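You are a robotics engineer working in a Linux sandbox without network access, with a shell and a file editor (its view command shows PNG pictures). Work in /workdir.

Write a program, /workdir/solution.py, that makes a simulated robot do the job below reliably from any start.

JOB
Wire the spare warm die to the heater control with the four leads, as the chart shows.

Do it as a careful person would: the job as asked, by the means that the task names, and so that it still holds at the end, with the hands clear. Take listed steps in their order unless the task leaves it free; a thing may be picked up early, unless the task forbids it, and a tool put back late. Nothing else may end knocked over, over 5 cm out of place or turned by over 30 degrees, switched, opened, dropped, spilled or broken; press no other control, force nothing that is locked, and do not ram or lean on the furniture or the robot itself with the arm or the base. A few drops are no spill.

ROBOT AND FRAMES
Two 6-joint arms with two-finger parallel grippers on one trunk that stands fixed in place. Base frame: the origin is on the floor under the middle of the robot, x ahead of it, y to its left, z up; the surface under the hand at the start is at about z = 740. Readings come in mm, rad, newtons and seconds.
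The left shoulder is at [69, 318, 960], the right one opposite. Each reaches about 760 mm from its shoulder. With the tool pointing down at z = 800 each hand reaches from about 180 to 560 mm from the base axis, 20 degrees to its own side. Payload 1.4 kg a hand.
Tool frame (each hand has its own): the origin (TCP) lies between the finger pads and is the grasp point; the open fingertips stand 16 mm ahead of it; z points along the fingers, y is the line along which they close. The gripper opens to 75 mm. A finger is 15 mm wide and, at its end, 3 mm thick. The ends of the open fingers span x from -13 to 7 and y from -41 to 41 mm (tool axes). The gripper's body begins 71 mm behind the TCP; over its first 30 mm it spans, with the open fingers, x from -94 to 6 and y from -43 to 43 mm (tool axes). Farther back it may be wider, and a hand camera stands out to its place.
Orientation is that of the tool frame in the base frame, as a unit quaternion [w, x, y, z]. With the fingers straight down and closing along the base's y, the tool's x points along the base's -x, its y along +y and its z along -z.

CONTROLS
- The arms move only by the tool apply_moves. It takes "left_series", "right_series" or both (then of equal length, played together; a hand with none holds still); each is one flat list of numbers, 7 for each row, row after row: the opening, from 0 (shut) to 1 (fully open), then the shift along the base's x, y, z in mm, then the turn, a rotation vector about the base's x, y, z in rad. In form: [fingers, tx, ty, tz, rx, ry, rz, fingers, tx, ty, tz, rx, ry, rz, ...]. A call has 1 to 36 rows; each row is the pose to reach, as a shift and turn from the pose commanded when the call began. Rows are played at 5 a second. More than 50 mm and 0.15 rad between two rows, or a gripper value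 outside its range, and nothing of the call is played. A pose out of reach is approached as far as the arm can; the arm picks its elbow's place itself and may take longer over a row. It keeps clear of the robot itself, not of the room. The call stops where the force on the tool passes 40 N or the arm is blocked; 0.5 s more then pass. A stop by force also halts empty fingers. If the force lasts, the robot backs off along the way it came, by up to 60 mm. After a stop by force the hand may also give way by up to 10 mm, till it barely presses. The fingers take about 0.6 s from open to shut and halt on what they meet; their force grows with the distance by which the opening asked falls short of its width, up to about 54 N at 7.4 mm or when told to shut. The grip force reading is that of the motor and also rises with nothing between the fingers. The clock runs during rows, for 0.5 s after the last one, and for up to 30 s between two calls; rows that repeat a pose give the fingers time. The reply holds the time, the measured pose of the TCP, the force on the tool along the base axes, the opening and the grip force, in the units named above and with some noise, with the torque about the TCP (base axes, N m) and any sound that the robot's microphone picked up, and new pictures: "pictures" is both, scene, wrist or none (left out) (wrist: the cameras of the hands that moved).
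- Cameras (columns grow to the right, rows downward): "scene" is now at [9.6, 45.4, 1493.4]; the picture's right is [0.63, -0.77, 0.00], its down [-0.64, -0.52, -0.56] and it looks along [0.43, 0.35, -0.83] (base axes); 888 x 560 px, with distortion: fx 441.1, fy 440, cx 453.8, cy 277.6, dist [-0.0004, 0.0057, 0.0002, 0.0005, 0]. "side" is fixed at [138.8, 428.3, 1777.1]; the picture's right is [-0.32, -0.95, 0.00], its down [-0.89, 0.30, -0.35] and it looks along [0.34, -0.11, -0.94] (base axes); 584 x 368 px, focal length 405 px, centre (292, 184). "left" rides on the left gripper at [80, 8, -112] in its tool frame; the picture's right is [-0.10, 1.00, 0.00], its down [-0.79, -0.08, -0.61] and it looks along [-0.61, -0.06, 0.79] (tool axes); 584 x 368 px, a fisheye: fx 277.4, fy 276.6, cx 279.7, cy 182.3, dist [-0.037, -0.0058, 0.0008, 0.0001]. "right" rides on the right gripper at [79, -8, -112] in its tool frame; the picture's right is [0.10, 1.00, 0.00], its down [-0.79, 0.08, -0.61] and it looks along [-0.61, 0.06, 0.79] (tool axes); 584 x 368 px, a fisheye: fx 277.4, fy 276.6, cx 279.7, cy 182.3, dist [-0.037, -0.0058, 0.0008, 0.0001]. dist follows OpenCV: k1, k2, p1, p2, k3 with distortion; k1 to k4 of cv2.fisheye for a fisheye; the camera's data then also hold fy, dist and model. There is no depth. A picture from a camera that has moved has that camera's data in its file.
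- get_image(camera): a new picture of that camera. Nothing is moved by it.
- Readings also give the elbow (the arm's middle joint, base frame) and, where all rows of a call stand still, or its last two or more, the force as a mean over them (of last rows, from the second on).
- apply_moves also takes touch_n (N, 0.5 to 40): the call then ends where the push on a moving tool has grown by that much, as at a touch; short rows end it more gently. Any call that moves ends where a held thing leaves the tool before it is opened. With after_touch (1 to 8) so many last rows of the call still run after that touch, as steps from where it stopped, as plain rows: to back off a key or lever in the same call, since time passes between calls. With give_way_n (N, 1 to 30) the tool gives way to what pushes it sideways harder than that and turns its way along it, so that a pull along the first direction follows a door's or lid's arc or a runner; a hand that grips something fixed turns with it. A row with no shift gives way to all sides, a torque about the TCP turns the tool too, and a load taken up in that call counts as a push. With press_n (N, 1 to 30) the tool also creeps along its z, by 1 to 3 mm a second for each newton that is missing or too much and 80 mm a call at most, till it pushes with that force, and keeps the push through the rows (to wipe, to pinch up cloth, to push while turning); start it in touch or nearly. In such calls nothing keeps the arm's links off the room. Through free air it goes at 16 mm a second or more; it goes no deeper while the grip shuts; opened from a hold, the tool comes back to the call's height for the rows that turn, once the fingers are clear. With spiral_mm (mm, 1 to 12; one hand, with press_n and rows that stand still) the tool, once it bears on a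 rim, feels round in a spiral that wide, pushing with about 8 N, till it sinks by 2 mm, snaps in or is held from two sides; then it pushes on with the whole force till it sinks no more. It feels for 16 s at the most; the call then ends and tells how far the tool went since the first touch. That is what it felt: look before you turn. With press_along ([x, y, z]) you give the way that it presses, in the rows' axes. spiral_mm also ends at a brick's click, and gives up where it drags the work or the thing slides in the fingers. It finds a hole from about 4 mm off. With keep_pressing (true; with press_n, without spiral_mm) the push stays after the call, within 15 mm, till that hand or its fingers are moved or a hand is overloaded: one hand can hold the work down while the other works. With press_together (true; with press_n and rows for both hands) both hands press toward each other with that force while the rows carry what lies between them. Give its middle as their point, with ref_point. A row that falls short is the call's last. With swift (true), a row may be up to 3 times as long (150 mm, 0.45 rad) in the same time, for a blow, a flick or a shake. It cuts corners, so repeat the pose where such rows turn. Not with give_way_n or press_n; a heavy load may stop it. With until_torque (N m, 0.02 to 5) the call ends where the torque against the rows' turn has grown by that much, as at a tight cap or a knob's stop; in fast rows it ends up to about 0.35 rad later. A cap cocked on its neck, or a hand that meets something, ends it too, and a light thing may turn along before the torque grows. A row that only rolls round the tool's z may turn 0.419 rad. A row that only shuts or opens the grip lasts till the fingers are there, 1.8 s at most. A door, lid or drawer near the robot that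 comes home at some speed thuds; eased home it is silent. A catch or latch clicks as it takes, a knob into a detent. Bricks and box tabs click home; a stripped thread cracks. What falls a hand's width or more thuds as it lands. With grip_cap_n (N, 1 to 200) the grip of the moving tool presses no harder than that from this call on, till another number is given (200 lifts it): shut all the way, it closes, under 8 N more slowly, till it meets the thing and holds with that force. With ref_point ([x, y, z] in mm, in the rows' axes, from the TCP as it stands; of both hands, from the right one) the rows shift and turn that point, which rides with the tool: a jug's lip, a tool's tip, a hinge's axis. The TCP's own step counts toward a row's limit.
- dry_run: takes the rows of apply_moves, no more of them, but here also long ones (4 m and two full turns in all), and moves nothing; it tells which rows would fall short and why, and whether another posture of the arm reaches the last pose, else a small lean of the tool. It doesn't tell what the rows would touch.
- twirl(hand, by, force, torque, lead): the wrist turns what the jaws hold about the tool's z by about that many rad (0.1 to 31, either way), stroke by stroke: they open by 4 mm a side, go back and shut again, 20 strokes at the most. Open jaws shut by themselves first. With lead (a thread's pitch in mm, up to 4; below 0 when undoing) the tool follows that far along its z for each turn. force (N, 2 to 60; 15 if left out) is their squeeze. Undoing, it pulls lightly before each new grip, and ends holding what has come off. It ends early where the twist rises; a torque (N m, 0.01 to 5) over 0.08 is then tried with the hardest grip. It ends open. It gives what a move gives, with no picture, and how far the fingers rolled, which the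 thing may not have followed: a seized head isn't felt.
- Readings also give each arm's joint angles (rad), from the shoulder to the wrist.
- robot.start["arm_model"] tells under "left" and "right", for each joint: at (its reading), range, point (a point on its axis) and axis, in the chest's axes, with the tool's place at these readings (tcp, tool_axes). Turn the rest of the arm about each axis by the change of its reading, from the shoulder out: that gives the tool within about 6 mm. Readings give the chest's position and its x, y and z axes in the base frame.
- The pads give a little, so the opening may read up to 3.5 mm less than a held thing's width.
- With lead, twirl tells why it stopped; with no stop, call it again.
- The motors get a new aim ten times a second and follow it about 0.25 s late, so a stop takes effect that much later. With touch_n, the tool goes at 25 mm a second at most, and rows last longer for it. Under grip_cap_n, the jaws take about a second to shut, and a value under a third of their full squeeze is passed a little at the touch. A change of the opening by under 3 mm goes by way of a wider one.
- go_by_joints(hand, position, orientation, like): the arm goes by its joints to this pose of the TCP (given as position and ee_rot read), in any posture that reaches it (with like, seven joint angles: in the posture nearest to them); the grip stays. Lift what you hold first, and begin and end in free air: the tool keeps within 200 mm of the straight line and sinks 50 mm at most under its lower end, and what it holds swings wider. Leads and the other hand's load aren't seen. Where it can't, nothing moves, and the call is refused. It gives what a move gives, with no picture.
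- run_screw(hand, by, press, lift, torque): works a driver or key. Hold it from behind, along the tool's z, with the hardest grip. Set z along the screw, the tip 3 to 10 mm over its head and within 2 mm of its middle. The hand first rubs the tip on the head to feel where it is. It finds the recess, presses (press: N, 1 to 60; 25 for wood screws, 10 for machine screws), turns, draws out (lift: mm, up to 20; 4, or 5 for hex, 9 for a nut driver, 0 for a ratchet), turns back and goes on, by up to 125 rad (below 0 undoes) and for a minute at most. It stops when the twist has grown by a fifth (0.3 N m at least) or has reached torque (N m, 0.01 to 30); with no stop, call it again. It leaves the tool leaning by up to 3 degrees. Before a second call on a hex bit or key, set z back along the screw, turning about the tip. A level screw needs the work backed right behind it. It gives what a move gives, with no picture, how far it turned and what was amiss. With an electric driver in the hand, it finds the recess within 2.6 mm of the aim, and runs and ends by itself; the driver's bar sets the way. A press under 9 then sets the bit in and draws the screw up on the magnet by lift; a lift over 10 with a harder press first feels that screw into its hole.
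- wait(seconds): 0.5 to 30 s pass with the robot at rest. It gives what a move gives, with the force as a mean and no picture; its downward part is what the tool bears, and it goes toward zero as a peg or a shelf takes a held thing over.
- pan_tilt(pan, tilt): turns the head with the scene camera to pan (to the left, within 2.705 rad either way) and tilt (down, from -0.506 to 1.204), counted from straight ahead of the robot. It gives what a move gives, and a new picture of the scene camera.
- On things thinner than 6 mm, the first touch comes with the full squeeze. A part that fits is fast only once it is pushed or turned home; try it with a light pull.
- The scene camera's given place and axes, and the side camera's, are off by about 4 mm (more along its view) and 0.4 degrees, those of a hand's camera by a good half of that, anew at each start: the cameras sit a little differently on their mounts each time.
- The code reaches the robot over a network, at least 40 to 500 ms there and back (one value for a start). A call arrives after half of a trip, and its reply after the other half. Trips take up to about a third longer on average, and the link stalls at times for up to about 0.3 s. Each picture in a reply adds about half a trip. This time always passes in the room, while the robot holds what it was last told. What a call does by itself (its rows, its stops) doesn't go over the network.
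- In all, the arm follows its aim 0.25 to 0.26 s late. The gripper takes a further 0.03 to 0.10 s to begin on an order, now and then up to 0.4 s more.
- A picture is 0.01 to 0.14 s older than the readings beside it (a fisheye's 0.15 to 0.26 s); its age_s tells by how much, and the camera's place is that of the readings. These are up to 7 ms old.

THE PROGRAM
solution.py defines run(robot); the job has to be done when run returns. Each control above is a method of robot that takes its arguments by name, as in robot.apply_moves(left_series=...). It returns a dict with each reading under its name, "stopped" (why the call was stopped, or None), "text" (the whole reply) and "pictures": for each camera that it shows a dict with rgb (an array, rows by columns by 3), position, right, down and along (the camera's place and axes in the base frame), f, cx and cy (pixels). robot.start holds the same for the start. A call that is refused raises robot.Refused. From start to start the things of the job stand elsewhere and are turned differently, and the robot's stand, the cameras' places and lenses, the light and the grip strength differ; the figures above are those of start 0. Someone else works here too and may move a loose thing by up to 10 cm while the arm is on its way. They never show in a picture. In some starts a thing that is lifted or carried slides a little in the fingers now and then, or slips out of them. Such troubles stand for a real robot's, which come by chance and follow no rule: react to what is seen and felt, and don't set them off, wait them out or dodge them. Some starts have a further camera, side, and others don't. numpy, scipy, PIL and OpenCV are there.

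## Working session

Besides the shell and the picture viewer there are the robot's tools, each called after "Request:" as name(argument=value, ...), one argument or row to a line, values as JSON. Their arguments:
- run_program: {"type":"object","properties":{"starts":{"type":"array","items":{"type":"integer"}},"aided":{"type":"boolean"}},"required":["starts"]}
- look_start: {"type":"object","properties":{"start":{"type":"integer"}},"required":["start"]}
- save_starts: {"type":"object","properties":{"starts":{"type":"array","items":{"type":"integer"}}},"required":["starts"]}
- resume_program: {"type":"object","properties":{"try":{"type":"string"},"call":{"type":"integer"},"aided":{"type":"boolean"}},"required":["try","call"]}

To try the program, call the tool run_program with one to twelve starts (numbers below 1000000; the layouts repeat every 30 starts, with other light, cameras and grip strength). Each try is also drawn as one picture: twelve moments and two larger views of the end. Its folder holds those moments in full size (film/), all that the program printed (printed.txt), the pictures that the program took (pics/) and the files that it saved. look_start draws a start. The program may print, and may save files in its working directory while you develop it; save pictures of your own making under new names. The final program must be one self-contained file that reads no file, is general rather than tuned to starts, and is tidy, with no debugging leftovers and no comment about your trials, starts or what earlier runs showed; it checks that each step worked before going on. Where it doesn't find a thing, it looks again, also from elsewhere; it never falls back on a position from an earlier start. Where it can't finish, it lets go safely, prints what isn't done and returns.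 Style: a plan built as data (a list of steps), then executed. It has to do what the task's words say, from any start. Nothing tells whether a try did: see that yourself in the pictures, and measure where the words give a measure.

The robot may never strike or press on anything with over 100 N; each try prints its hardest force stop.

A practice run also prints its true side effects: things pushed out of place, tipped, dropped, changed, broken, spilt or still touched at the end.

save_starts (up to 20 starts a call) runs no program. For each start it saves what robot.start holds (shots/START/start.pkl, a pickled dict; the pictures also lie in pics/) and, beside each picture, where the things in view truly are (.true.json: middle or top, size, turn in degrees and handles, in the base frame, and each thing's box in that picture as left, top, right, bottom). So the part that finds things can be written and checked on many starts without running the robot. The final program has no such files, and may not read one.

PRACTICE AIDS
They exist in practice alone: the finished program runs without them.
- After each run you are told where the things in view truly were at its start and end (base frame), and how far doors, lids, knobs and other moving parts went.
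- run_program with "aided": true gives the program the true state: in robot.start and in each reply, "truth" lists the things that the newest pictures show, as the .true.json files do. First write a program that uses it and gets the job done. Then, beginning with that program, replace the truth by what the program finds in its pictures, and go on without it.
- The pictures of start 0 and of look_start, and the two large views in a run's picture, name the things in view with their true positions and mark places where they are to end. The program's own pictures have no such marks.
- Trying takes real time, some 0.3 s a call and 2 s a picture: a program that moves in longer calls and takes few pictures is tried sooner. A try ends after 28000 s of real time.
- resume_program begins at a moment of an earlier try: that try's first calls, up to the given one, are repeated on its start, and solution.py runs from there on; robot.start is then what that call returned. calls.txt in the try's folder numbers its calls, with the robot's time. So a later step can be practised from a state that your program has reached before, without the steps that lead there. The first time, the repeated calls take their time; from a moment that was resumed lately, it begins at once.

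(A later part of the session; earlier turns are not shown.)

```bash
cd /workdir; cat src/a_core.py src/e_kin.py src/f_arm.py src/i_run.py
```

```text
"""Wire the spare warm die to the heater control with four leads, as the chart shows.

Lengths are in mm, poses are 4 x 4 matrices. The rig's frame lies on the bench midway between
the two box fronts, x into the boxes, y to the left. A plug's frame lies in the middle of its
body, x along the pin.
"""
import functools
import itertools

import cv2
import numpy as np
from scipy import ndimage
from scipy.optimize import least_squares
from scipy.sparse.csgraph import dijkstra
from scipy.spatial.transform import Rotation

BENCH = 740.0
X, Y, Z = np.eye(3)
DEG = np.pi / 180

# The parts.
SOCKETS = {"H1": 191.3, "H2": 142.9, "T1": 94.6, "T2": 46.2, "A": -46.3, "B": -94.7, "C": -143.0, "D": -191.3}
SOCKET_HEIGHT = 45.0
BOX_SIZE = (92.0, 208.0)
BOX_MIDDLE = 118.5
BOX_HEIGHTS = {1: 101.0, -1: 83.0}  # the heater on the left, the die holder on the right
RIG_BOXES = [((0, 14, 0), (92, 223, 101)), ((0, -223, 0), (92, -14, 83)), ((25, -145, 0), (80, -90, 130)), ((-4, -252, 0), (96, 252, 6))]
CHART_BOX = ((110, -330, 0), (450, 330, 330))
BODY = np.array([14.0, 7.0, 7.0])
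ROUNDING = 2.0
BOOT = 12.0
CABLE_RADIUS, CABLE_LENGTH = 2.5, 450.0
PIN = {"red": 10.0, "orange": 10.0, "green": 30.0, "blue": 30.0}
HUES = {"red": (-28, 13), "orange": (15, 68), "green": (85, 165), "blue": (188, 252)}
VIVID = {"red": 0.36, "orange": 0.36, "green": 0.2, "blue": 0.3}  # chroma over brightness that is surely a lead


# ---------------------------------------------------------------- geometry

def turn(vector):
    return cv2.Rodrigues(np.asarray(vector, float))[0]


def turn_vector(rotation):
    return cv2.Rodrigues(np.ascontiguousarray(rotation[:3, :3]))[0].ravel()


def pose(place=(0, 0, 0), rotation=np.eye(3)):
    out = np.eye(4)
    out[:3, :3], out[:3, 3] = rotation, place
    return out


def flat_pose(x, y, z, yaw):
    return pose((x, y, z), turn(Z * yaw))


def small_pose(step):
    return pose(step[:3], turn(step[3:6]))


def inverse(frame):
    return pose(-frame[:3, :3].T @ frame[:3, 3], frame[:3, :3].T)


def carry(frame, points):
    return np.asarray(points, float) @ frame[:3, :3].T + frame[:3, 3]


def shifted(frame, shift):
    return pose(frame[:3, 3] + shift, frame[:3, :3])


def difference(frame, other):
    """The shift and the turn that lead from other to frame."""
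    return frame[:3, 3] - other[:3, 3], turn_vector(frame[:3, :3] @ other[:3, :3].T)


def yaw_of(frame):
    return np.arctan2(frame[1, 0], frame[0, 0])


def spot(points):
    """Places on the bench as complex numbers."""
    return points[..., 0] + 1j * points[..., 1]


def wrap(angle):
    return (angle + np.pi) % (2 * np.pi) - np.pi


def ramp(value, low, high):
    return np.clip((value - low) / (high - low), 0, 1)


def blur(image, sigma):
    return cv2.GaussianBlur(image, (0, 0), sigma)


def sample(image, pixels):
    pixels = np.asarray(pixels, np.float32)
    return cv2.remap(image, pixels[..., 0], pixels[..., 1], cv2.INTER_LINEAR)


def likeness(image, look, noise=3.0):
    """Normalised correlation of look at each place in image; plain areas score low."""
    look = (look - look.mean()) / (look.std() * look.size)
    rows, cols = np.array(image.shape) - look.shape + 1
    mean, square = (cv2.blur(power, look.shape[::-1], anchor=(0, 0))[:rows, :cols] for power in (image, image * image))
    return cv2.matchTemplate(image, look, cv2.TM_CCORR) / np.sqrt(np.maximum(square - mean * mean, 0) + noise ** 2)


def robust_fit(residuals, spread, start=0.0):
    """Parameters that minimise residuals (in sigmas), held near zero by their prior spread."""
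    spread = np.asarray(spread, float)

    def cost(change):
        r = residuals(start + change * spread)
        return np.r_[np.sign(r) * np.sqrt(4 * np.log1p(r * r / 4)), start / spread + change]

    return start + least_squares(cost, np.zeros(len(spread)), method="lm", xtol=1e-5, ftol=1e-5).x * spread


class View:
    """A picture with its lens and the best known pose of its camera."""

    def __init__(self, picture):
        self.rgb = picture["rgb"]
        self.focal = np.array([picture["f"], picture.get("fy", picture["f"])])
        self.centre = np.array([picture["cx"], picture["cy"]])
        self.dist = np.array(picture.get("dist", np.zeros(5)), float)
        self.fisheye = picture.get("model") == "fisheye"
        axes = np.column_stack([picture[key] for key in ("right", "down", "along")])
        self.pose = pose(picture["position"], turn(turn_vector(axes)))
        self.grey = self.rgb.astype(np.float32).mean(axis=2)
        self._colour, self._paints = None, {}

    def project(self, points, camera=None):
        local = carry(inverse(self.pose if camera is None else camera), points)
        k = self.dist
        if self.fisheye:
            radius = np.maximum(np.hypot(local[..., 0], local[..., 1]), 1e-9)
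            angle = np.minimum(np.arctan2(radius, local[..., 2]), 1.7)
            a2 = angle * angle
            plane = local[..., :2] * (angle * (1 + a2 * (k[0] + a2 * (k[1] + a2 * (k[2] + a2 * k[3])))) / radius)[..., None]
        else:
            x, y = (np.clip(local[..., i] / np.maximum(local[..., 2], 1), -2, 2) for i in (0, 1))
            r2 = x * x + y * y
            gain = 1 + r2 * (k[0] + r2 * (k[1] + r2 * k[4]))
            plane = np.stack([x * gain + 2 * k[2] * x * y + k[3] * (r2 + 2 * x * x),
                              y * gain + 2 * k[3] * x * y + k[2] * (r2 + 2 * y * y)], axis=-1)
        return plane * self.focal + self.centre

    def colour(self):
        """Hue, chroma and brightness, with the colour cast taken out."""
        if self._colour is None:
            rgb = blur(self.rgb.astype(np.float32), 0.5)
            top, low = rgb.max(axis=2), rgb.min(axis=2)
            neutral = (top > 70) & (top < 245) & (top - low < 0.27 * top)
            cast = np.median(rgb[neutral] / top[neutral][:, None], axis=0) if neutral.sum() > 200 else np.ones(3)
            rgb = np.minimum(rgb * (cast.max() / cast), 255).astype(np.float32)
            a = rgb[..., 0] - (rgb[..., 1] + rgb[..., 2]) / 2
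            b = (rgb[..., 1] - rgb[..., 2]) * 0.866
            self._colour = np.arctan2(b, a) / DEG, np.hypot(a, b), rgb.max(axis=2)
        return self._colour

    def tint(self, colour):
        """Chroma where the hue is that of this lead, else zero."""
        hue, chroma, _ = self.colour()
        low, high = HUES[colour]
        off = np.abs((hue - (low + high) / 2 + 180) % 360 - 180)
        return (chroma * ramp((high - low) / 2 - off, -2, 3)).astype(np.float32)

    def paint(self, colour):
        """How surely (0 to 1) each pixel shows this lead."""
        if colour not in self._paints:
            share = self.tint(colour) / (np.minimum(self.colour()[2], 170) + 18)
            self._paints[colour] = ramp(share / VIVID[colour], 0.36, 1).astype(np.float32)
        return self._paints[colour]


# ---------------------------------------------------------------- the arm's build

# Each link: the shift to its joint and that joint's axis. Then the shift to the TCP.
LINKS = [((0, 0, 0), Z), ((20, 0, 0), Y), ((0, 0, 264), Y), ((-60, 0, 245), Y), ((0, 0, 74), X), ((0, 0, 0), Z)]
TOOL_OFFSET = np.array([44.0, 0.0, 166.3])
HAND_MIDDLE = np.array([-35.0, 0.0, -100.0])
FULL_OPENING = 75.0
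JOINT_RANGES = np.array([(-2.55, 2.55), (-1.53, 2.05), (0.55, 3.05), (-1.53, 1.53), (-1.53, 1.53), (-2.05, 2.05)])
JOINT_STIFFNESS = np.array([80e3, 80e3, 80e3, 10e3, 10e3, 10e3])  # N mm per rad
JOINT_GIVE = np.array([0.75, 0.75, 0.9, 2.9, 2.9, 2.9]) * 1e-6  # rad per N mm that the readings do not show
HAND_WEIGHT = 20.0


def tool_pose(place, yaw, pitch, roll=0.0):
    """Fingers down, then leant to point along yaw by pitch, then rolled about that level direction."""
    return pose(place, turn(Z * yaw) @ turn(X * roll) @ turn(Y * (np.pi - pitch)))


def chain(shoulder, joints):
    """The frames of the six joints and of the tool."""
    frames = [pose(shoulder)]
    for (shift, axis), angle in zip(LINKS, joints):
        frames.append(frames[-1] @ pose(shift, turn(axis * angle)))
    return frames[1:] + [frames[-1] @ pose(TOOL_OFFSET)]


def solve_joints(shoulder, tool):
    """The joint angles for a tool pose, with the elbow up; the arm is stretched if it falls short."""
    wrist = carry(tool, -TOOL_OFFSET) - shoulder
    azimuth = np.arctan2(wrist[1], wrist[0])
    axes = turn(Z * -azimuth) @ tool[:3, :3]
    lean = np.arctan2(axes[0, 2], axes[2, 2])
    out = np.hypot(wrist[0], wrist[1]) - LINKS[1][0][0] - LINKS[4][0][2] * np.sin(lean)
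    up = wrist[2] - LINKS[4][0][2] * np.cos(lean)
    upper, (back, _, along) = LINKS[2][0][2], LINKS[3][0]
    fore = np.hypot(back, along)
    bend = np.arccos(np.clip((out * out + up * up - upper * upper - fore * fore) / (2 * upper * fore), -1, 1))
    lift = np.arctan2(out, up) - np.arctan2(fore * np.sin(bend), upper + fore * np.cos(bend))
    elbow = bend - np.arctan2(back, along)
    return np.array([azimuth, lift, elbow, wrap(lean - lift - elbow), -np.arcsin(np.clip(axes[1, 2], -1, 1)), np.arctan2(axes[1, 0], axes[1, 1])])


def joint_room(joints):
    return min((joints - JOINT_RANGES[:, 0]).min(), (JOINT_RANGES[:, 1] - joints).min())


@functools.lru_cache(maxsize=None)
def hand_points(opening):
    """Points on the skin of fingers, gripper and hand camera, in the tool's frame."""
    points = []
    for z, front, thick in ((16, -4, 3), (4, -15, 7), (-8, -26, 11), (-20, -37, 15), (-33, -49, 20), (-47, -86, 25)):
        points += itertools.product(np.linspace(front, 6.5, 2 + int(-front / 30)), (-opening / 2 - thick, opening / 2 + thick), (z,))
    points += itertools.product(np.linspace(-94, 6, 4), (-43, 0, 43), (-71, -101))
    points += itertools.product((-84, -4), (-40, 40), (-140, -180, -220))
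    points += itertools.product((70, 89, 108), (-23, 0, 23), (-103, -123, -143))
    return np.array(points, float)


# ---------------------------------------------------------------- moving

class Setback(Exception):
    """A step did not work out; the text says why."""


class Arm:
    """One arm, moved in true poses: the errors of its joints and camera mount are learnt from pictures."""

    # How far off they may be: the joints' zeros, the arm's foot, and the shift and turn of the camera's mount.
    ERROR_SPREAD = np.r_[np.array([1, 0.7, 0.7, 2.5, 2.5, 3]) * DEG, 20, 20, 8, [2.5] * 3, [0.3 * DEG] * 3]

    def __init__(self, robot, side):
        self.robot, self.side = robot, side
        self.shoulder = np.array([60.0, 300.0 if side == "left" else -300.0, 960.0])
        self.errors, self.sightings = np.zeros(len(self.ERROR_SPREAD)), []
        self.take(robot.start)
        self.aim, self.opening, self.snapped = self.reading, min(self.width, FULL_OPENING), False

    def take(self, reply):
        w, *axis = reply[f"{self.side}_ee_rot"]
        self.reading = pose(reply[f"{self.side}_position"], Rotation.from_quat([*axis, w]).as_matrix())
        self.width = reply[f"{self.side}_grip_width"]

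    def joints(self, tool):
        return solve_joints(self.shoulder, tool)

    def tool_at(self, joints):
        return chain(self.shoulder, joints)[-1]

    def swings(self, joints, point):
        """How a point of the tool moves as each joint turns."""
        frames = chain(self.shoulder, joints)
        axes = np.array([frame[:3, :3] @ axis for frame, (_, axis) in zip(frames, LINKS)])
        return np.cross(axes, carry(frames[-1], point) - [frame[:3, 3] for frame in frames[:-1]])

    def joint_errors(self, joints, errors):
        return errors[:6] - JOINT_GIVE * HAND_WEIGHT * self.swings(joints, HAND_MIDDLE)[:, 2]

    def corrected(self, reading, errors):
        joints = self.joints(reading)
        tool = self.tool_at(joints + self.joint_errors(joints, errors)) @ inverse(self.tool_at(joints)) @ reading
        return shifted(tool, errors[6:9])

    def camera(self, view, errors):
        return self.corrected(view.reading, errors) @ view.mount @ small_pose(errors[9:])

    def learn(self, view, points, pixels):
        """Refit the errors to all landmarks seen so far."""
        self.sightings.append((view, points, pixels))

        def misses(errors):
            return np.concatenate([(seen.project(known, self.camera(seen, errors)) - found).ravel() for seen, known, found in self.sightings])

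        for slack in (10, 1.5) if len(self.sightings) < 4 else (1.5,):
            self.errors = robust_fit(lambda errors: misses(errors) / slack, self.ERROR_SPREAD, self.errors)

    @property
    def tool(self):
        return self.corrected(self.reading, self.errors)

    def read_joints(self, tool):
        """The joints' readings at a true pose."""
        joints = self.joints(shifted(tool, -self.errors[6:9]))
        return joints - self.joint_errors(joints, self.errors)

    def order(self, tool, force=(0, 0, 0), point=(0, 0, 0)):
        """The pose to command so that the soft arm gets to a true pose and pushes with force at a point of the tool."""
        joints = self.read_joints(tool)
        return self.tool_at(joints + self.swings(joints, point) @ force * (1 / JOINT_STIFFNESS + JOINT_GIVE))

    @property
    def loaded_tool(self):
        """The true pose while the arm pushes on something."""
        joints = self.joints(self.reading)
        give = JOINT_GIVE * JOINT_STIFFNESS * (joints - self.joints(self.aim))
        return self.corrected(self.tool_at(joints + give), self.errors)

    def play(self, orders, opening=None, step=35.0, hold=1, touching=False, look=False):
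        """Go through commanded poses in short rows. Gives the last reply."""
        if opening is not None:
            self.opening = opening
        poses = [self.aim]
        for goal in orders:
            begin = poses[-1]
            shift, twist = difference(goal, begin)
            count = int(max(np.linalg.norm(shift) / step, np.linalg.norm(twist) / 0.11)) + 1
            poses += [pose(begin[:3, 3] + shift * k / count, turn(twist * k / count) @ begin[:3, :3]) for k in range(1, count + 1)]
        poses = poses[1:] + poses[-1:] * (hold + look)
        while poses:
            batch, poses = poses[:20], poses[20:]
            rows = [np.r_[(self.opening / FULL_OPENING, *difference(goal, self.aim))] for goal in batch]
            options = {"pictures": "wrist"} if look and not poses else {}
            reply = self.robot.apply_moves(**{f"{self.side}_series": np.ravel(rows).tolist()}, **options)
            self.take(reply)
            self.snapped |= "snap" in reply["text"]
            self.aim = batch[-1]
            if reply["stopped"] or "out of reach" in reply["text"] and not touching and np.linalg.norm(difference(self.aim, self.reading)[0]) > 8:
                self.aim = self.reading
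                return reply
        if not touching:
            shift, twist = difference(self.reading, self.aim)
            self.aim = pose(self.aim[:3, 3] + 0.7 * shift, turn(0.7 * twist) @ self.aim[:3, :3])
        return reply

    def can_reach(self, tool):
        """Whether the robot itself lets the hand stand at a true pose."""
        row = np.r_[(self.opening / FULL_OPENING, *difference(self.order(tool), self.aim))]
        return "short" not in self.robot.dry_run(**{f"{self.side}_series": row.tolist()})["text"]

    def view(self, reply=None):
        """What the hand's camera sees, from its true pose."""
        pictures = reply["pictures"] if reply and self.side in reply["pictures"] else self.robot.get_image(camera=self.side)["pictures"]
        view = View(pictures[self.side])
        view.reading, view.mount = self.reading, inverse(self.reading) @ view.pose
        view.pose = self.camera(view, self.errors)
        return view

    def sweep(self, begin, end):
        """Poses from about begin to about end, with all joints turning evenly and within their ranges."""
        first, last = (np.clip(self.read_joints(tool), *(JOINT_RANGES + (0.06, -0.06)).T) for tool in (begin, end))
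        count = int(np.abs(last - first).max() / 0.1) + 2
        return [self.corrected(self.tool_at(joints), self.errors) for joints in np.linspace(first, last, count)]


# ---------------------------------------------------------------- the plan

def wiring_steps(job):
    """Both ends of each lead, beginning with the lead that lies nearest to the boxes."""

    def nearness(colour):
        places = (job.plan.leads[colour].outline - spot(job.rig[:3, 3])) * np.exp(-1j * yaw_of(job.rig))
        return places.real.mean() if len(places) else np.inf

    return [(f"plug in end {ends} of the {colour} lead", job.connect, (colour, ends))
            for colour in sorted(job.wiring, key=nearness, reverse=True) for ends in (1, 2)]


def execute(steps):
    """Do the steps in their order. Gives those that failed."""
    failed = []
    for title, action, arguments in steps:
        debug("==", title)  #D
        try:
            action(*arguments)
        except Setback as setback:
            print(f"Could not {title}: {setback}")
            failed.append(title)
    return failed


def run(robot):
    job = Job(robot)
    preparation = [("move the arms out of the view", job.clear_view, ()), ("find the boxes", job.find_boxes, ()),
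                   ("read the chart", job.read_wiring, ()), ("calibrate the hand", job.calibrate, ()), ("find the leads", job.survey, ())]
    for step in preparation:
        if execute([step]) and execute([step]):
            print("Not done: no lead is plugged in.")
            return
    plan = wiring_steps(job)
    for _ in range(3):
        execute(plan)
        if all(job.ends_in(colour) == 2 for colour in job.wiring):
            break
    execute([("let go", job.let_go, ()), ("take the hand away", job.park, ())])
    missing = [f"{colour} in {socket}" for colour, sockets in job.wiring.items() for socket in sockets
               if socket not in job.plan.seated - job.unsure]
    print("Not done: " + ", ".join(missing) if missing else "All four leads are plugged in as the chart shows.")
```

```bash
cd /workdir; cat src/g_cell.py; cat dev/harness.py; cat dev/mk.sh; cat dev/x3.py; cat dev/tools.py
```

```text
# ---------------------------------------------------------------- planning

ROBOT_BOXES = [((-200, -415, 700), (152, 415, 868)), ((10, 250, 850), (110, 350, 1010)), ((10, -350, 850), (110, -250, 1010))]
PLUG_PITCH = 37 * DEG  # leant this far, the hand stays above the boxes while a plug goes home
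PLUG_AHEAD = 10.0  # a gripped plug's middle lies this far ahead of the TCP
PLUG_OPENING, CABLE_OPENING = 25.0, 15.0
HELD = inverse(tool_pose((-PLUG_AHEAD, 0, 12), 0, PLUG_PITCH))  # such a plug in the tool's frame
NO_LOAD = np.zeros((0, 3))


class Grip:
    """A way to take a plug, or the cable, from the bench. The hand leans along the target's x."""

    def __init__(self, colour, target, on_plug=True, pitch=PLUG_PITCH, roll=0.0, backward=False):
        self.colour, self.target, self.on_plug = colour, target, on_plug
        self.pitch, self.roll, self.backward = pitch, roll, backward
        self.opening, self.radius = (PLUG_OPENING, BODY[2]) if on_plug else (CABLE_OPENING, CABLE_RADIUS)

    def tool(self, lift=0.0):
        """The hand's pose with the fingertips this far above the bench."""
        ahead = PLUG_AHEAD * self.pitch / PLUG_PITCH if self.on_plug else 12 * np.sin(self.pitch)
        tool = tool_pose(self.target[:3, 3] - ahead * self.target[:3, 0], yaw_of(self.target), self.pitch, self.roll)
        up = self.target[:3, :3] @ turn(X * self.roll) @ Z
        lowest = carry(tool, hand_points(self.opening)[:4])[:, 2].min()
        return shifted(tool, up * (self.target[2, 3] - self.radius - lowest) / up[2] + Z * lift)

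    def moved(self, place, yaw):
        """The same hold, upright, at another place on the bench."""
        return Grip(self.colour, lying(place, yaw, self.radius), self.on_plug, self.pitch, 0.0, self.backward)


def lying(place, yaw, radius):
    return flat_pose(place.real, place.imag, BENCH + radius, yaw)


def length_of(path):
    return np.abs(np.diff(path)).sum()


def drag(path, places, turns):
    """Where the far end of a stiff cable gets to, and its heading, when the near end is taken to places and turned."""
    run = np.r_[0, np.cumsum(np.abs(np.diff(path)))]
    nodes = np.interp(np.linspace(0, run[-1], int(run[-1] / 25) + 2), run, path)
    links = np.diff(nodes)
    bends = np.r_[0, np.angle(links[1:] / links[:-1])]
    points = np.tile(nodes[:, None], len(places))
    for share in np.linspace(0, 1, 17)[1:]:
        points[0], heading = nodes[0] + share * (places - nodes[0]), np.angle(links[0]) + share * turns
        for k, (link, bend) in enumerate(zip(links, bends)):
            free = wrap(np.angle(points[k + 1] - points[k]) - heading)
            heading = heading + np.clip(free, min(bend, 0) - 9 * DEG, max(bend, 0) + 9 * DEG)
            points[k + 1] = points[k] + abs(link) * np.exp(1j * heading)
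    return points, heading


class Planner:
    """What is known of the bench, and the choice of grips and routes."""

    FIELD = np.arange(-400, 301, 20.0), np.arange(-640, 641, 40.0), np.arange(0, 360, 30) * DEG  # in the rig's frame

    def __init__(self, arm, rig, wiring):
        self.arm, self.rig, self.wiring = arm, rig, wiring
        self.leads, self.seated, self.failures, self.awkwardness = {}, set(), [], None

    def clearance(self, tool, opening, load=NO_LOAD):
        """The least distance of the hand, and of points that it carries, from the rig, the chart and the robot."""
        points = carry(tool, np.vstack([hand_points(round(opening)), load]))
        plugs = [((-50, SOCKETS[name] - 9, 30), (0, SOCKETS[name] + 9, SOCKET_HEIGHT + 9)) for name in self.seated]
        return min(box_distance(carry(inverse(self.rig), points), RIG_BOXES + [CHART_BOX] + plugs).min(),
                   box_distance(points - self.arm.errors[6:9], ROBOT_BOXES).min() + 5)

    def room(self, tool):
        return joint_room(self.arm.read_joints(tool))

    def route(self, goal, opening, load, height):
        """Poses that lead to goal: up, across and down, as low as is safe."""
        arm, routes = self.arm, []
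        for lift, back in itertools.product((0, 30, 70, 120, 180), (0, 35)):
            first, last = (shifted(end, Z * max(0, BENCH + height + lift - end[2, 3])) for end in (arm.tool, goal))
            last = shifted(last, -back * self.rig[:3, 0])
            swept = arm.sweep(first, last)
            straight = [pose(place, tool[:3, :3]) for place, tool in zip(np.linspace(first[:3, 3], last[:3, 3], len(swept)), swept)]
            for route in (straight, swept):
                margin = min(min(self.clearance(tool, opening, load), tool[2, 3] - BENCH - height + 35, 500 * self.room(tool) - 5) for tool in route[1:])
                routes.append((min(margin, 15) - lift / 100, route))
                if margin >= 15:
                    return route + [goal]
        debug("tight route", max(item[0] for item in routes))  #D
        return max(routes, key=lambda item: item[0])[1] + [goal]

    # ------------------------------------------------------------ grips

    def strain(self, grip, clearance=8.0):
        """What speaks against a grip for the arm's sake: zero where it is easy, infinite where it cannot be done."""
        tool = grip.tool()
        room = self.room(tool)
        if room < 0.08 or self.room(shifted(tool, Z * 50)) < 0.08:
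            return np.inf
        free = self.clearance(tool, grip.opening)
        return np.inf if free < clearance else ramp(room, 0.25, 0.08) / 2 + ramp(free, 22, 8)

    def leeway(self, grip, with_pin=False):
        """The distance of other leads from where the fingers come down, and from a plug's pin."""
        zones = [((-13, -grip.opening / 2 - 3, -99), (13, grip.opening / 2 + 3, 99))]
        zones += [((BODY[0], -3, -99), (BODY[0] + PIN[grip.colour] + 3, 3, 99))] * with_pin
        least = 50.0
        for colour, lead in self.leads.items():
            local = (lead.outline - spot(grip.target[:3, 3])) * np.exp(-1j * yaw_of(grip.target))
            gaps = box_distance(np.column_stack([local.real, local.imag, 0 * local.real]), zones) - lead.radii
            least = gaps[(colour != grip.colour) | (np.abs(local.imag) > 7 + 0.5 * np.abs(local.real))].min(initial=least)
        return least

    def failed_at(self, grip):
        return sum(colour == grip.colour and on_plug == grip.on_plug and abs(place - spot(grip.target[:3, 3])) < 15
                   for colour, on_plug, place in self.failures)

    def plug_grips(self, colour):
        """The grips from which a loose plug can go straight into its socket, the best first."""
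        grips = [Grip(colour, plug) for plug in self.leads[colour].plugs]
        costs = [self.strain(grip) + self.failed_at(grip) + np.interp(self.leeway(grip, True), (-1, 0, 6), (2, 0.9, 0)) for grip in grips]
        return [grips[index] for index in np.argsort(costs) if costs[index] < 2]

    def awkward(self, places, yaws):
        """About zero where a plug is easy to take, and growing with the way to such a pose."""
        xs, ys, turns = self.FIELD
        if self.awkwardness is None:
            easy = np.array([[[-270 < x < -70 and self.strain(Grip("", self.rig @ flat_pose(x, y, BODY[2], yaw))) < 0.4
                               for yaw in turns] for y in ys] for x in xs])
            way = ndimage.distance_transform_edt(~np.tile(easy, 3), sampling=(20, 40, 30))
            self.awkwardness = ndimage.gaussian_filter(np.minimum(way, 1) + way / 120, (0.9, 0.5, 0.8), mode="nearest")
        local = (places - spot(self.rig[:3, 3])) * np.exp(-1j * yaw_of(self.rig))
        cells = [(local.real - xs[0]) / 20, (local.imag - ys[0]) / 40, len(turns) * (1 + (yaws - yaw_of(self.rig)) / (2 * np.pi) % 1)]
        return ndimage.map_coordinates(self.awkwardness, cells, order=1, mode="nearest")

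    def crowded(self, colour, places, yaws):
        """About one where a plug would lie on another lead, and zero where it is well clear."""
        others = np.concatenate([lead.outline for name, lead in self.leads.items() if name != colour] + [[np.inf]])
        return sum(ramp(np.abs((places + ahead * np.exp(1j * yaws))[:, None] - others).min(axis=1), 45, 12) for ahead in (-10, 20)) / 2

    def anchors(self, colour):
        """Where the cable leaves the seated plugs of a lead."""
        return [spot(carry(socket_pose(self.rig, name), -X * (BODY[0] + BOOT))) for name in self.wiring[colour] if name in self.seated]

    def destinations(self, colour, slack):
        """Places in front of the boxes to which a point of a lead can be taken, slack being its way to a seated end."""
        places = spot(carry(self.rig, [(x, y, 0) for x in range(-270, -80, 20) for y in range(-420, 421, 35)]))
        for anchor in self.anchors(colour):
            places = places[np.abs(places - anchor) < slack]
        return places

    def plug_rest(self, colour, held_at):
        """A grip that lays a held plug down where it is easy to take again."""
        places, yaws = (axis.ravel() for axis in np.meshgrid(self.destinations(colour, CABLE_LENGTH - 80), yaw_of(self.rig) + self.FIELD[2]))
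        costs = 2 * self.awkward(places, yaws) + self.crowded(colour, places, yaws) + np.abs(places - spot(held_at[:3, 3])) / 500
        best = np.argmin(costs + np.abs(wrap(yaws - yaw_of(held_at))) / 3)
        return Grip(colour, lying(places[best], yaws[best], BODY[2]))

    def loose_ends(self, colour):
        """For each loose end: its plug, if seen, and from each point of the cable the path to where that plug is."""
        lead, ends = self.leads[colour], []
        boots = [spot(carry(plug, -X * (BODY[0] + BOOT))) for plug in lead.plugs]
        for plug, boot in zip(lead.plugs, boots):
            ends.append((plug, [np.r_[path, spot(plug[:3, 3])] for path in lead.trace(boot)]))
        known = boots + self.anchors(colour)
        if len(known) < 2 and len(lead.spots) > 1:
            origin = known[0] if known else max(lead.trace(lead.spots[0]), key=length_of)[0]
            longest = max(lead.trace(origin), key=lambda path: length_of(path) * (np.abs(np.diff(path[:-1])).max(initial=0) < 70))
            way = longest[0] - longest[min(3, len(longest) - 1)]
            beyond = longest[0] + way / max(abs(way), 1) * (np.clip(CABLE_LENGTH - length_of(longest), 0, 450 if known else 60) + BOOT + BODY[0])
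            ends.append((None, [np.r_[path, beyond] for path in lead.trace(longest[0] + 0.1 * way)]))
        return ends

    def relay_grips(self, colour, plug, paths):
        """The best grips by which to move a loose end: each with its cost and its path to that end."""
        holds = [(False, along, path) for along, path in zip(self.leads[colour].cable[:, 2], paths)
                 if length_of(path) > BOOT + BODY[0] + 14 and all(abs(path[0] - anchor) > 130 for anchor in self.anchors(colour))]
        if plug is not None:
            holds.append((True, yaw_of(plug), spot(carry(plug, [0 * X, X]))))
        found = []
        for (on_plug, along, path), backward in itertools.product(holds, (False, True)):
            target = lying(path[0], along + np.pi * backward, BODY[2] if on_plug else CABLE_RADIUS)
            grips = [Grip(colour, target, on_plug, pitch * DEG, roll * DEG, backward) for pitch in (15, 0, 35) for roll in (0, -23, 23)]
            costs = [self.strain(grip) + 1.5 * abs(grip.roll) + abs(grip.pitch - 15 * DEG) / 3 for grip in grips]
            grip = grips[np.argmin(costs)]
            cost = min(costs) + np.interp(self.leeway(grip), (-1, 0, 8), (4, 1, 0)) + 1.5 * self.failed_at(grip)
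            if cost < np.inf:
                found.append((cost + length_of(path) / 160 + np.abs(np.diff(path[:-1])).max(initial=9) / 60, grip, path))
        return sorted(found, key=lambda item: item[0])

    def best_move(self, grip, path):
        """Where to take a gripped lead so that its plug comes to lie well: the cost, and the grip there."""
        slack = CABLE_LENGTH + BOOT + BODY[0] - length_of(path) - 45
        places, turns = (axis.ravel() for axis in np.meshgrid(self.destinations(grip.colour, slack), np.arange(-125, 126, 25) * DEG))
        points, headings = drag(path, places, turns)
        local = (points - spot(self.rig[:3, 3])) * np.exp(-1j * yaw_of(self.rig))
        costs = (2.5 * self.awkward(points[-1], headings) + 1.5 * self.crowded(grip.colour, points[-1], headings)
                 + ((local.real > -15) & (np.abs(local.imag) < 260)).any(axis=0) + np.abs(places - path[0]) / 400 + np.abs(turns) / 4
                 + 2 * ((np.abs(places - path[0]) < 25) & (np.abs(turns) < 30 * DEG)))
        joints = self.arm.read_joints(grip.tool())
        for index in np.argsort(costs)[:400]:
            there = grip.moved(places[index], yaw_of(grip.target) + turns[index])
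            change = self.arm.read_joints(there.tool()) - joints
            if abs(change[0] - change[5] - turns[index]) < np.pi / 2 and self.strain(there, 15) < 1:
                there.expected = points[-1, index], headings[index]  #D
                return costs[index], there
        return np.inf, None

    def relay(self, colour, ends):
        """The grips, before and after, that best bring one of these ends to hand; None if there are none."""
        options = []
        for plug, paths in ends:
            taken = []
            for cost, grip, path in self.relay_grips(colour, plug, paths):
                if len(taken) < 8 and all(abs(path[0] - place) > 25 or abs(wrap(yaw_of(grip.target) - yaw)) > 2 for place, yaw in taken):
                    taken.append((path[0], yaw_of(grip.target)))
                    more, there = self.best_move(grip, path)
                    if there:
                        grip.info = round(cost, 2), round(more, 2), round(length_of(path))  #D
                        options.append((cost + more, grip, there))
        return min(options, key=lambda item: item[0])[1:] if options else None

    def next_move(self, colour):
        """A grip on a plug and its socket, or some grip and where to take it; None if nothing can be done."""
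        ends, grips = self.loose_ends(colour), self.plug_grips(colour)
        buried = [end for end in ends if end[1] and carry(inverse(self.rig), (end[1][0][-1].real, end[1][0][-1].imag, 0))[0] > 40]
        move = self.relay(colour, buried) if buried and len(ends) > 1 else None
        if grips and not move:
            free = [name for name in self.wiring[colour] if name not in self.seated]
            middle = self.leads[colour].outline.mean()
            to_left = ((spot(grips[0].target[:3, 3]) - middle) * np.exp(-1j * yaw_of(self.rig))).imag
            return grips[0], max(free, key=lambda name: SOCKETS[name] * to_left)
        return move or self.relay(colour, ends)




# ================= dev harness
import pickle as _pickle, time as _time, traceback as _tb
np.set_printoptions(precision=1, suppress=True, linewidth=170, legacy='1.25')
_DBG = None
def debug(*a):
    if _DBG: _print(f'[{SPY.n}]', *a, file=_DBG, flush=True)
_print = print
def print(*a):
    _print(*a); debug('PRINT', *a)
def true_plug(colour, near):
    t = [t for t in SPY.truth or [] if t['name'] == colour + ' plug']
    if not t: return ''
    t = min(t, key=lambda t: np.linalg.norm(np.array(t['centre']) - near)); return t['centre'], t['tilt']
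def _local(job, T): return np.r_[carry(inverse(job.rig), T[:3, 3])[:2], wrap(yaw_of(T) - yaw_of(job.rig)) / DEG].round()
def describe(job, grip, goal):
    if goal in SOCKETS: debug('  PLUG', grip.colour, _local(job, grip.target), '->', goal, 'strain %.2f leeway %.0f' % (job.plan.strain(grip), job.plan.leeway(grip, True)))
    else: debug('  MOVEPLUG' if grip.on_plug else '  CABLE', grip.colour, _local(job, grip.target), 'pitch/roll', round(grip.pitch / DEG), round(grip.roll / DEG), '->', _local(job, goal.target), 'plug expected', _local(job, lying(*goal.expected, 0)), grip.info, 'plugs', [_local(job, p) for p in job.plan.leads[grip.colour].plugs])
class _Spy:
    def __init__(s, robot):
        s._r = robot; s.start = robot.start; s.Refused = robot.Refused; s.n = 0; s.truth = robot.start.get('truth'); s.t = 0
        s.f = open('log.pkl', 'wb'); s.note('start', robot.start)
    def note(s, tag, data):
        _pickle.dump((s.n, tag, data), s.f); s.f.flush()
    def __getattr__(s, name):
        def call(**kw):
            r = getattr(s._r, name)(**kw); s.n += name != 'dry_run'; s.t = r.get('time_s', s.t)
            if r.get('truth'): s.truth = r['truth']
            s.note(name, (kw, r))
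            if r.get('stopped'): debug('   !! stopped', r['stopped'])
            for line in r['text'].split('\n'):
                if name != 'dry_run' and ('heard' in line or 'short' in line or 'left the' in line): debug('   ..', line[:200])
            return r
        return call
_run = run
def run(robot):
    global SPY, _DBG
    SPY = _Spy(robot); _DBG = open('debug.txt', 'w')
    try: _run(SPY)
    except Exception: debug(_tb.format_exc()); raise
    finally: _print('calls', SPY.n, 'cpu %.0f' % _time.process_time())
#!/bin/bash
# mk.sh [experiment.py]: build solution.py with the dev harness
cd /workdir; cat src/*.py $1 dev/harness.py > solution.py; python3 -m py_compile solution.py && echo built
def tplug(colour,near):
    t=[t for t in SPY.truth if t['name']==colour+' plug']
    if not t: return None
    t=min(t,key=lambda t:np.linalg.norm(np.array(t['centre'])-near)); return t['centre'],t['tilt']
def state(run,tag='state'):
    f=open(f'/workdir/runs/{run}/log.pkl','rb')
    while True:
        n,t,d=_pickle.load(f)
        if t==tag: return d
def run(robot):
    c=Cell(robot); arm=c.arm; c.rig,arm.errors,_=state('014_start13'); arm.opening=0
    colour,socket='blue','T2'
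    held=pose([0.1,-0.2,15.5],turn(Y*(np.pi-PLUG_PITCH)).T)
    seat=lambda d:c.rig@pose((d-PIN[colour]-14,SOCKETS[socket],45))
    r=arm.play([arm.order(seat(-12)@inverse(held))],look=True)
    v=arm.view(r); m=match_fronts(v,c.rig,arm.tool[:3,3],(2,.15*DEG),5); trim=m[0]@inverse(v.pose)
    goal=lambda d:inverse(trim)@seat(d)@inverse(held)
    tip=lambda:carry(inverse(seat(0))@trim@arm.loaded_tool@held,[14+PIN[colour],0,0])-[14+PIN[colour],0,0]
    for d in (-8,-4): arm.play([arm.order(goal(d))]); print('  tip',tip(),tplug(colour,arm.tool[:3,3]))
    f=0; opts={}
    for i in range(30):
        before=tip()[0]; d=min(before+AHEAD,PIN[colour]+2)
        if before>6 and CAP: opts={'grip_cap_n':CAP}
        wig=[pose(carry(seat(0),[44,0,0]))@pose(rotation=turn(c.rig[:3,1]*a*DEG))@pose(-carry(seat(0),[44,0,0])) for a in ((WIG,WIG,-WIG,-WIG,0) if WIG and before>6 else (0,))]
        r=arm.play([arm.order(w@goal(d),c.rig[:3,0]*f,held[:3,3]) for w in wig],step=8,touching=True,hold=1,**opts)
        print('   push',f,tip(),difference(arm.loaded_tool,goal(d))[1]/DEG,r['left_contact_force'],tplug(colour,arm.tool[:3,3]))
        if 'snap' in r['text'] or f>22: break
        if tip()[0]-before<1.5: f+=3
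        elif tip()[0]-before>5: f=max(f-2,0)
    d=tip()[0]
    for f in (0,-5,0):
        r=arm.play([arm.order(goal(d),c.rig[:3,0]*f,held[:3,3])],step=12,touching=True); print('   pull',f,tip(),tplug(colour,arm.tool[:3,3]))
AHEAD,CAP,WIG=4,0,0
import glob, json, pickle, sys, os
import numpy as np, cv2
np.set_printoptions(precision=2, suppress=True, linewidth=170)
def lib(*parts):
    fs=sorted(glob.glob('/workdir/src/*.py'))
    if parts: fs=[f for f in fs if os.path.basename(f)[0] in parts]
    src=''.join(open(f).read() for f in fs+['/workdir/dev/harness.py']); open('/workdir/tmp/sol_lib.py','w').write(src)
    sys.path.insert(0,'/workdir/tmp'); import sol_lib; return sol_lib
def start(s): return pickle.load(open(f'/workdir/shots/{s}/start.pkl','rb'))
def truth_of(s):
    th={}
    for f in glob.glob(f'/workdir/shots/{s}/pics/*.true.json'):
        for t in json.load(open(f))['things']: th[(t['name'],tuple(t['centre']))]=t
    return list(th.values())
def true_plugs(S,things):
    """colour -> list of body poses (flat), from the truth"""
    out={}
    for c in S.PIN:
        lead=[t for t in things if t['name']==c+' lead']; out[c]=[]
        for t in things:
            if t['name']==c+' plug' and lead:
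                p=np.array(t['centre']); e=np.array(lead[0]['corners']); e=e[np.argmin(np.linalg.norm(e-p,axis=1))]
                d=p-e; d[2]=0; d/=np.linalg.norm(d)+1e-9; p=p+d*(1 if S.PIN[c]==10 else -9)
                out[c].append(S.flat_pose(*p,np.arctan2(d[1],d[0])))
    return out
def draw_plug(S,im,view,plug,colour,k=1,off=(0,0),c=(0,255,255)):
    import itertools
    P=S.carry(plug,np.array(list(itertools.product((-1,1),repeat=3)))*S.BODY); uv=(view.project(P)-off+.5)*k-.5
    for i in range(8):
        for b in (1,2,4):
            if i&b==0: cv2.line(im,tuple((uv[i]*16).astype(int)),tuple((uv[i|b]*16).astype(int)),c,1,cv2.LINE_AA,4)
    uv=(view.project(S.carry(plug,[[14,0,0],[14+S.PIN[colour],0,0],[-14,0,0],[-26,0,0]]))-off+.5)*k-.5
    for a in (0,2): cv2.line(im,tuple((uv[a]*16).astype(int)),tuple((uv[a+1]*16).astype(int)),(255,0,255),1,cv2.LINE_AA,4)
def crop_plug(S,view,plug,colour,r=40,k=4,more=()):
    u,v=view.project(plug[:3,3]).round().astype(int)
    im=cv2.getRectSubPix(view.rgb,(2*r+1,2*r+1),(float(u),float(v)))[:,:,::-1]; im=cv2.resize(im,None,fx=k,fy=k,interpolation=cv2.INTER_CUBIC)
    draw_plug(S,im,view,plug,colour,k,(u-r,v-r))
    for m in more: draw_plug(S,im,view,m,colour,k,(u-r,v-r),(255,255,255))
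    return im[::-1,::-1].copy() if view.fisheye else im
def sheet(ims,cols,name='/workdir/tmp/a.png'):
    ims=list(ims)
    while len(ims)%cols: ims.append(ims[0]*0)
    cv2.imwrite(name,np.vstack([np.hstack(ims[i:i+cols]) for i in range(0,len(ims),cols)]))
def label(im,t,y=14): cv2.putText(im,t,(3,y),0,.45,(0,255,255),1,cv2.LINE_AA); return im
def entries(run):
    f=open(glob.glob(f'/workdir/runs/{run}/log.pkl')[0],'rb')
    while True:
        try: yield pickle.load(f)
        except EOFError: return
class Fake:
    def __init__(s,start): s.start=start
def plan_map(S,view,plan,moves=(),k=0.8,half=(470,215),cx=-105):
    """top-down picture in the rig's frame with what was found, and moves"""
    im,_=S.bench_map(view,view.rgb,4,S.carry(plan.rig,(cx,0,0)),half,k,S.yaw_of(plan.rig)); im=im[:,:,::-1].copy()
    def px(z):
        l=(z-S.spot(plan.rig[:3,3]))*np.exp(-1j*S.yaw_of(plan.rig)); return int((half[0]-l.imag)*k),int((half[1]-l.real+cx)*k)
    C={'red':(0,0,255),'orange':(0,160,255),'green':(0,200,0),'blue':(255,80,0)}
    for c,L in plan.leads.items():
        for z in L.spots: cv2.circle(im,px(z),1,(0,0,0),-1)
        for p in L.plugs: cv2.arrowedLine(im,px(S.spot(p[:3,3])),px(S.spot(S.carry(p,(35,0,0)))),(255,255,255),1,cv2.LINE_AA,tipLength=.3)
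    for g,t in moves:
        z=S.spot(g.target[:3,3]); cv2.circle(im,px(z),8,C[g.colour],2)
        if not isinstance(t,str):
            cv2.line(im,px(z),px(z-30*np.exp(1j*S.yaw_of(g.target))),(0,0,0),2); w=S.spot(t.target[:3,3])
            cv2.arrowedLine(im,px(z),px(w),C[g.colour],1,cv2.LINE_AA,tipLength=.05); cv2.line(im,px(w),px(w-30*np.exp(1j*S.yaw_of(t.target))),(0,0,0),2)
            e,h=t.expected; cv2.arrowedLine(im,px(e),px(e+35*np.exp(1j*h)),C[g.colour],3,cv2.LINE_AA,tipLength=.3)
    return im
WIRING={'red':('H1','C'),'orange':('H2','A'),'green':('T1','D'),'blue':('T2','B')}
```

```bash
cd /workdir; wc runs/017_start13/debug.txt; cut -c1-190 runs/017_start13/debug.txt | head -150
```

```text
  507  4433 24393 runs/017_start13/debug.txt
[0] == move the arms out of the view
[3] == find the boxes
[4] rig [545.6 340.7] 0.14788975654115824 0.7467106
[4] == read the chart
[5] chart 0 0.95 {'red': ('H1', 'C'), 'orange': ('H2', 'A'), 'green': ('T1', 'D'), 'blue': ('T2', 'B')}
[5] == calibrate the hand
[7]   calib (21, 12.2)
[8]   calib (20, 1.0)
[10]   calib (12, 0.6)
[11]   calib (18, 1.7)
[12]   calib (10, 0.4)
[14]   calib (12, 1.3)
[15]   calib (8, 0.7)
[17]   calib (15, 0.5)
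[18]   calib (20, 0.8)
[19]   calib (19, 0.2)
[19] errors [ 0.2 -0.2  0.8 -1.9 -0.3 -2.8] [ 3.2  8.9  9.2  0.4 -0.4 -1.2] [-0.2  0.2  0.1]
[19] == find the leads
[22] survey {'red': (2, 46), 'orange': (2, 44), 'green': (2, 45), 'blue': (2, 45)}
[22] == plug in end 1 of the green lead
[22]   PLUG green [-69. 358.  96.] -> T1 strain 0.00 leeway 50
[24]      plug seen [-2.1  1.8 -0.8] -1 1.25 0.98
[25]      plug seen [-2.3  1.6  1.3] 2 1.03 0.98
[27]      down [0.1 0.4 4. ]
[28]      shut 13.1
[28]      held [-2.5  0.1  0.4] 0.74 roll 0
[30]      refit [ 2.8  0.2 -1.5] [-0.5 -3.1 -0.4] 1.0 2.3
[33]       push 0.0 [-29.3   0.4   0.8] ([505.0, 425.0, 787.0], 92)
[34]       push 0 [-27.9   0.6  -1.8] ([507.0, 425.0, 784.0], 91)
[35]       push 3 [-25.9  -0.5  -1.6] ([509.0, 424.0, 785.0], 91)
[36]       push 3 [-22.3  -0.4  -1.8] ([512.0, 424.0, 784.0], 92)
[37]       push 3 [-19.7  -0.5  -2.5] ([515.0, 424.0, 784.0], 92)
[38]       push 3 [-18.9  -0.5  -1.8] ([516.0, 424.0, 784.0], 91)
[39]       push 6 [-16.3  -0.5  -1.8] ([519.0, 424.0, 784.0], 91)
[40]       push 6 [-12.8  -0.6  -2.5] ([522.0, 424.0, 784.0], 91)
[41]       push 6 [-12.1  -0.5  -2.5] ([523.0, 424.0, 784.0], 91)
[42]       push 9 [-11.1  -0.7  -2.3] ([524.0, 424.0, 784.0], 91)
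[43]       push 12 [-10.4  -0.9  -2.5] ([525.0, 424.0, 784.0], 91)
[44]    !! stopped stopped in row 5 (left hand): the arm was blocked; the commanded pose is now the measured one
[44]       push 15 [-7.  -0.3 -1.6] ([528.0, 424.0, 784.0], 91)
[45]    !! stopped stopped in row 17 (left hand): the arm was blocked; the commanded pose is now the measured one
[45]       push 15 [-4.   0.1 -1.8] ([531.0, 424.0, 784.0], 91)
[46]    !! stopped stopped in row 17 (left hand): the arm was blocked; the commanded pose is now the measured one
[46]    .. heard: snap
[46]       push 15 [-0.3 -0.2 -1.8] ([534.0, 424.0, 785.0], 91)
[47]       push 0 [-0.1 -0.4 -1.6] ([534.0, 424.0, 785.0], 91)
[48]       push -4 [-0.7  1.7 -1.2] ([534.0, 424.0, 785.0], 91)
[49]       push 0 [-0.2 -0.4 -1.5] ([534.0, 424.0, 785.0], 91)
[54] survey {'red': (2, 43), 'orange': (2, 48), 'green': (1, 52), 'blue': (2, 44)}
[54] gap T1 1.5 -0.0 1.24
[54] == plug in end 2 of the green lead
[54]   CABLE green [ -56. -196.  -43.] pitch/roll 35 0 -> [-210. -245.  -68.] plug expected [-190. -280.  -55.] (0.52, 0.79, 41) plugs [array([ -30., -227.,  -48.])]
[57]      cable seen [0.4 1.9] -3
[58]      cable seen [0.8 0.8] 0
[60]      down [0.1 0.3 3.1]
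[61]      shut 2.9
[69] survey {'red': (2, 46), 'orange': (2, 48), 'green': (1, 53), 'blue': (2, 44)}
[69] gap T1 1.5 -0.0 1.24
[69]   PLUG green [-202. -282.  -81.] -> D strain 0.00 leeway 24
[69] PRINT Setback: the hand does not reach socket D
[70] survey {'red': (2, 46), 'orange': (2, 48), 'green': (1, 48), 'blue': (2, 45)}
[70] gap T1 1.5 -0.0 1.25
[70]   PLUG green [-202. -282.  -81.] -> D strain 0.00 leeway 24
[70] PRINT Setback: the hand does not reach socket D
[71] survey {'red': (2, 44), 'orange': (2, 48), 'green': (1, 49), 'blue': (2, 44)}
[71] gap T1 1.5 -0.0 1.24
[71]   CABLE green [-208. -242.  -81.] pitch/roll 15 0 -> [-210. -210.  -81.] plug expected [-206. -251.  -84.] (0.46, 0.42, 41) plugs [array([-202., -282.,  -81.])]
[74]      cable seen [1.8 0.3] 0
[75]      cable seen [0.8 1.1] 0
[77]      down [0.4 0.8 5. ]
[78]      shut 2.7
[86] survey {'red': (2, 45), 'orange': (2, 48), 'green': (1, 52), 'blue': (2, 44)}
[86] gap T1 1.5 -0.0 1.23
[86]   PLUG green [-206. -250.  -87.] -> D strain 0.00 leeway 20
[86] PRINT Setback: the hand does not reach socket D
[87] survey {'red': (2, 45), 'orange': (2, 49), 'green': (1, 52), 'blue': (2, 45)}
[87] gap T1 1.5 -0.0 1.22
[87]   PLUG green [-206. -250.  -84.] -> D strain 0.00 leeway 20
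[87] PRINT Setback: the hand does not reach socket D
[88] survey {'red': (2, 45), 'orange': (2, 49), 'green': (1, 52), 'blue': (2, 44)}
[88] gap T1 1.5 -0.0 1.22
[88]   CABLE green [-212. -206.  -80.] pitch/roll 15 0 -> [-210. -245.  -80.] plug expected [-200. -289.  -81.] (0.45, 0.23, 45) plugs [array([-206., -250.,  -84.])]
[91]      cable seen [2.7 0.5] -1
[92]      cable seen [-0.6 -0.1] 1
[94]      down [-0.5 -0.9  5. ]
[95]      shut 2.7
[103] survey {'red': (2, 44), 'orange': (2, 49), 'green': (1, 51), 'blue': (2, 43)}
[103] gap T1 2.0 -0.0 1.24
[103]   CABLE green [-210. -224.  -85.] pitch/roll 15 0 -> [-170. -245.  -60.] plug expected [-160. -306.  -92.] (0.55, 0.38, 64) plugs [array([-204., -287.,  -81.])]
[106]      cable seen [ 2.9 -0.8] -1
[107]      cable seen [ 0.7 -0.9] 0
[109]      down [ 0.5 -0.9  5.1]
[110]      shut 2.9
[118] survey {'red': (2, 43), 'orange': (2, 51), 'green': (1, 53), 'blue': (2, 39)}
[118] gap T1 1.5 -0.0 1.23
[118]   PLUG green [-149. -299.  -72.] -> D strain 0.00 leeway 22
[118] PRINT Setback: the hand does not reach socket D
[119] survey {'red': (2, 42), 'orange': (2, 52), 'green': (1, 50), 'blue': (2, 42)}
[119] gap T1 1.5 -0.0 1.22
[119] PRINT Could not plug in end 2 of the green lead: the green lead is not plugged in
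[119] == plug in end 1 of the red lead
[119]   PLUG red [-104.  193.   90.] -> H1 strain 0.00 leeway 50
[120]      plug seen [-1.2  1.5  0.2] 1 1.26 1.0
[121]      plug seen [-1.4  3.   0.3] 1 1.1 0.95
[123]      down [0.3 1.2 3.7]
[124]      shut 13.1
[124]      held [-2.2 -0.3  0.4] 0.95 roll 0
[126]      refit [ 2.7  0.1 -1.4] [-0.  -2.3 -0. ] 1.0 1.7
[129]       push 0.0 [-11.1  -0.2  -0.1] ([513.0, 521.0, 786.0], 90)
[130]       push 0 [-9.3 -1.1 -0.3] ([515.0, 520.0, 785.0], 90)
[131]       push 0 [-8.5 -1.4 -0.4] ([516.0, 520.0, 785.0], 89)
[132]       push 3 [-6.8 -1.5 -0.6] ([517.0, 520.0, 785.0], 90)
[133]       push 3 [-6.  -1.6 -0.6] ([518.0, 520.0, 785.0], 89)
[134]       push 6 [-4.8 -1.8 -0.8] ([519.0, 520.0, 785.0], 89)
[135]       push 9 [-0.9 -2.  -0.9] ([523.0, 520.0, 785.0], 90)
[136]    .. heard: snap
[136]       push 9 [ 0.9 -2.1 -1.4] ([525.0, 520.0, 785.0], 90)
[137]       push 0 [ 0.4 -0.9 -0.3] ([525.0, 520.0, 785.0], 89)
[138]       push -4 [-0.8  1.7 -0. ] ([525.0, 520.0, 785.0], 89)
[139]       push 0 [-0.2 -0.  -0.3] ([525.0, 520.0, 785.0], 90)
[144] survey {'red': (1, 48), 'orange': (2, 48), 'green': (1, 54), 'blue': (2, 42)}
[144] gap H1 1.0 -0.0 1.23
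[144] gap T1 1.5 -1.0 1.24
[144] == plug in end 2 of the red lead
[144]   PLUG red [-112. -218.  -75.] -> C strain 0.00 leeway 21
[147]      plug seen [ 2.  -0.4 -0.2] -4 1.24 1.0
[148]      plug seen [0.8 0.3 0.3] 0 1.09 0.98
[150]      down [-0.   0.5  3.9]
[151]      shut 13.1
[151]      held [-2.1  0.3 -0.2] 0.88 roll -15
[153]      refit [ 2.7 -0.1 -1. ] [ 0.5 -1.1 -0.3] 1.0 0.6
[156]       push 0.0 [-9.2 -0.6 -0. ] ([515.0, 188.0, 786.0], 90)
[157]       push 0 [-7.5 -0.1 -0.8] ([516.0, 188.0, 785.0], 90)
[158]       push 0 [-7.6 -0.1 -0.8] ([516.0, 188.0, 785.0], 90)
[159]       push 3 [-5.8  0.8 -0.5] ([518.0, 188.0, 785.0], 89)
[160]       push 3 [-4.8  0.7 -0.6] ([519.0, 188.0, 785.0], 89)
[161]       push 6 [-4.6  1.3 -0.7] ([519.0, 188.0, 785.0], 89)
[162]       push 9 [-3.6  2.  -0.9] ([520.0, 189.0, 785.0], 89)
[163]    .. heard: snap
[163]       push 12 [ 0.8  2.2 -1.3] ([525.0, 188.0, 785.0], 90)
[164]       push 0 [ 1.1 -0.2 -1. ] ([525.0, 188.0, 785.0], 90)
[165]       push -4 [ 0.2 -2.8 -0.9] ([525.0, 188.0, 785.0], 90)
[166]       push 0 [ 0.5 -0.8 -1.1] ([525.0, 188.0, 785.0], 90)
[172] survey {'red': (0, 53), 'orange': (2, 50), 'green': (1, 52), 'blue': (2, 42)}
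[172] gap C 0.0 -2.5 1.06
[172] gap H1 1.0 -0.0 1.2
[172] gap T1 1.5 -0.0 1.22
[172] == plug in end 1 of the blue lead
[172]   PLUG blue [-188.  282.   96.] -> T2 strain 0.00 leeway 50
[173]      plug seen [0.3 0.7 1. ] -2 1.25 1.0
```

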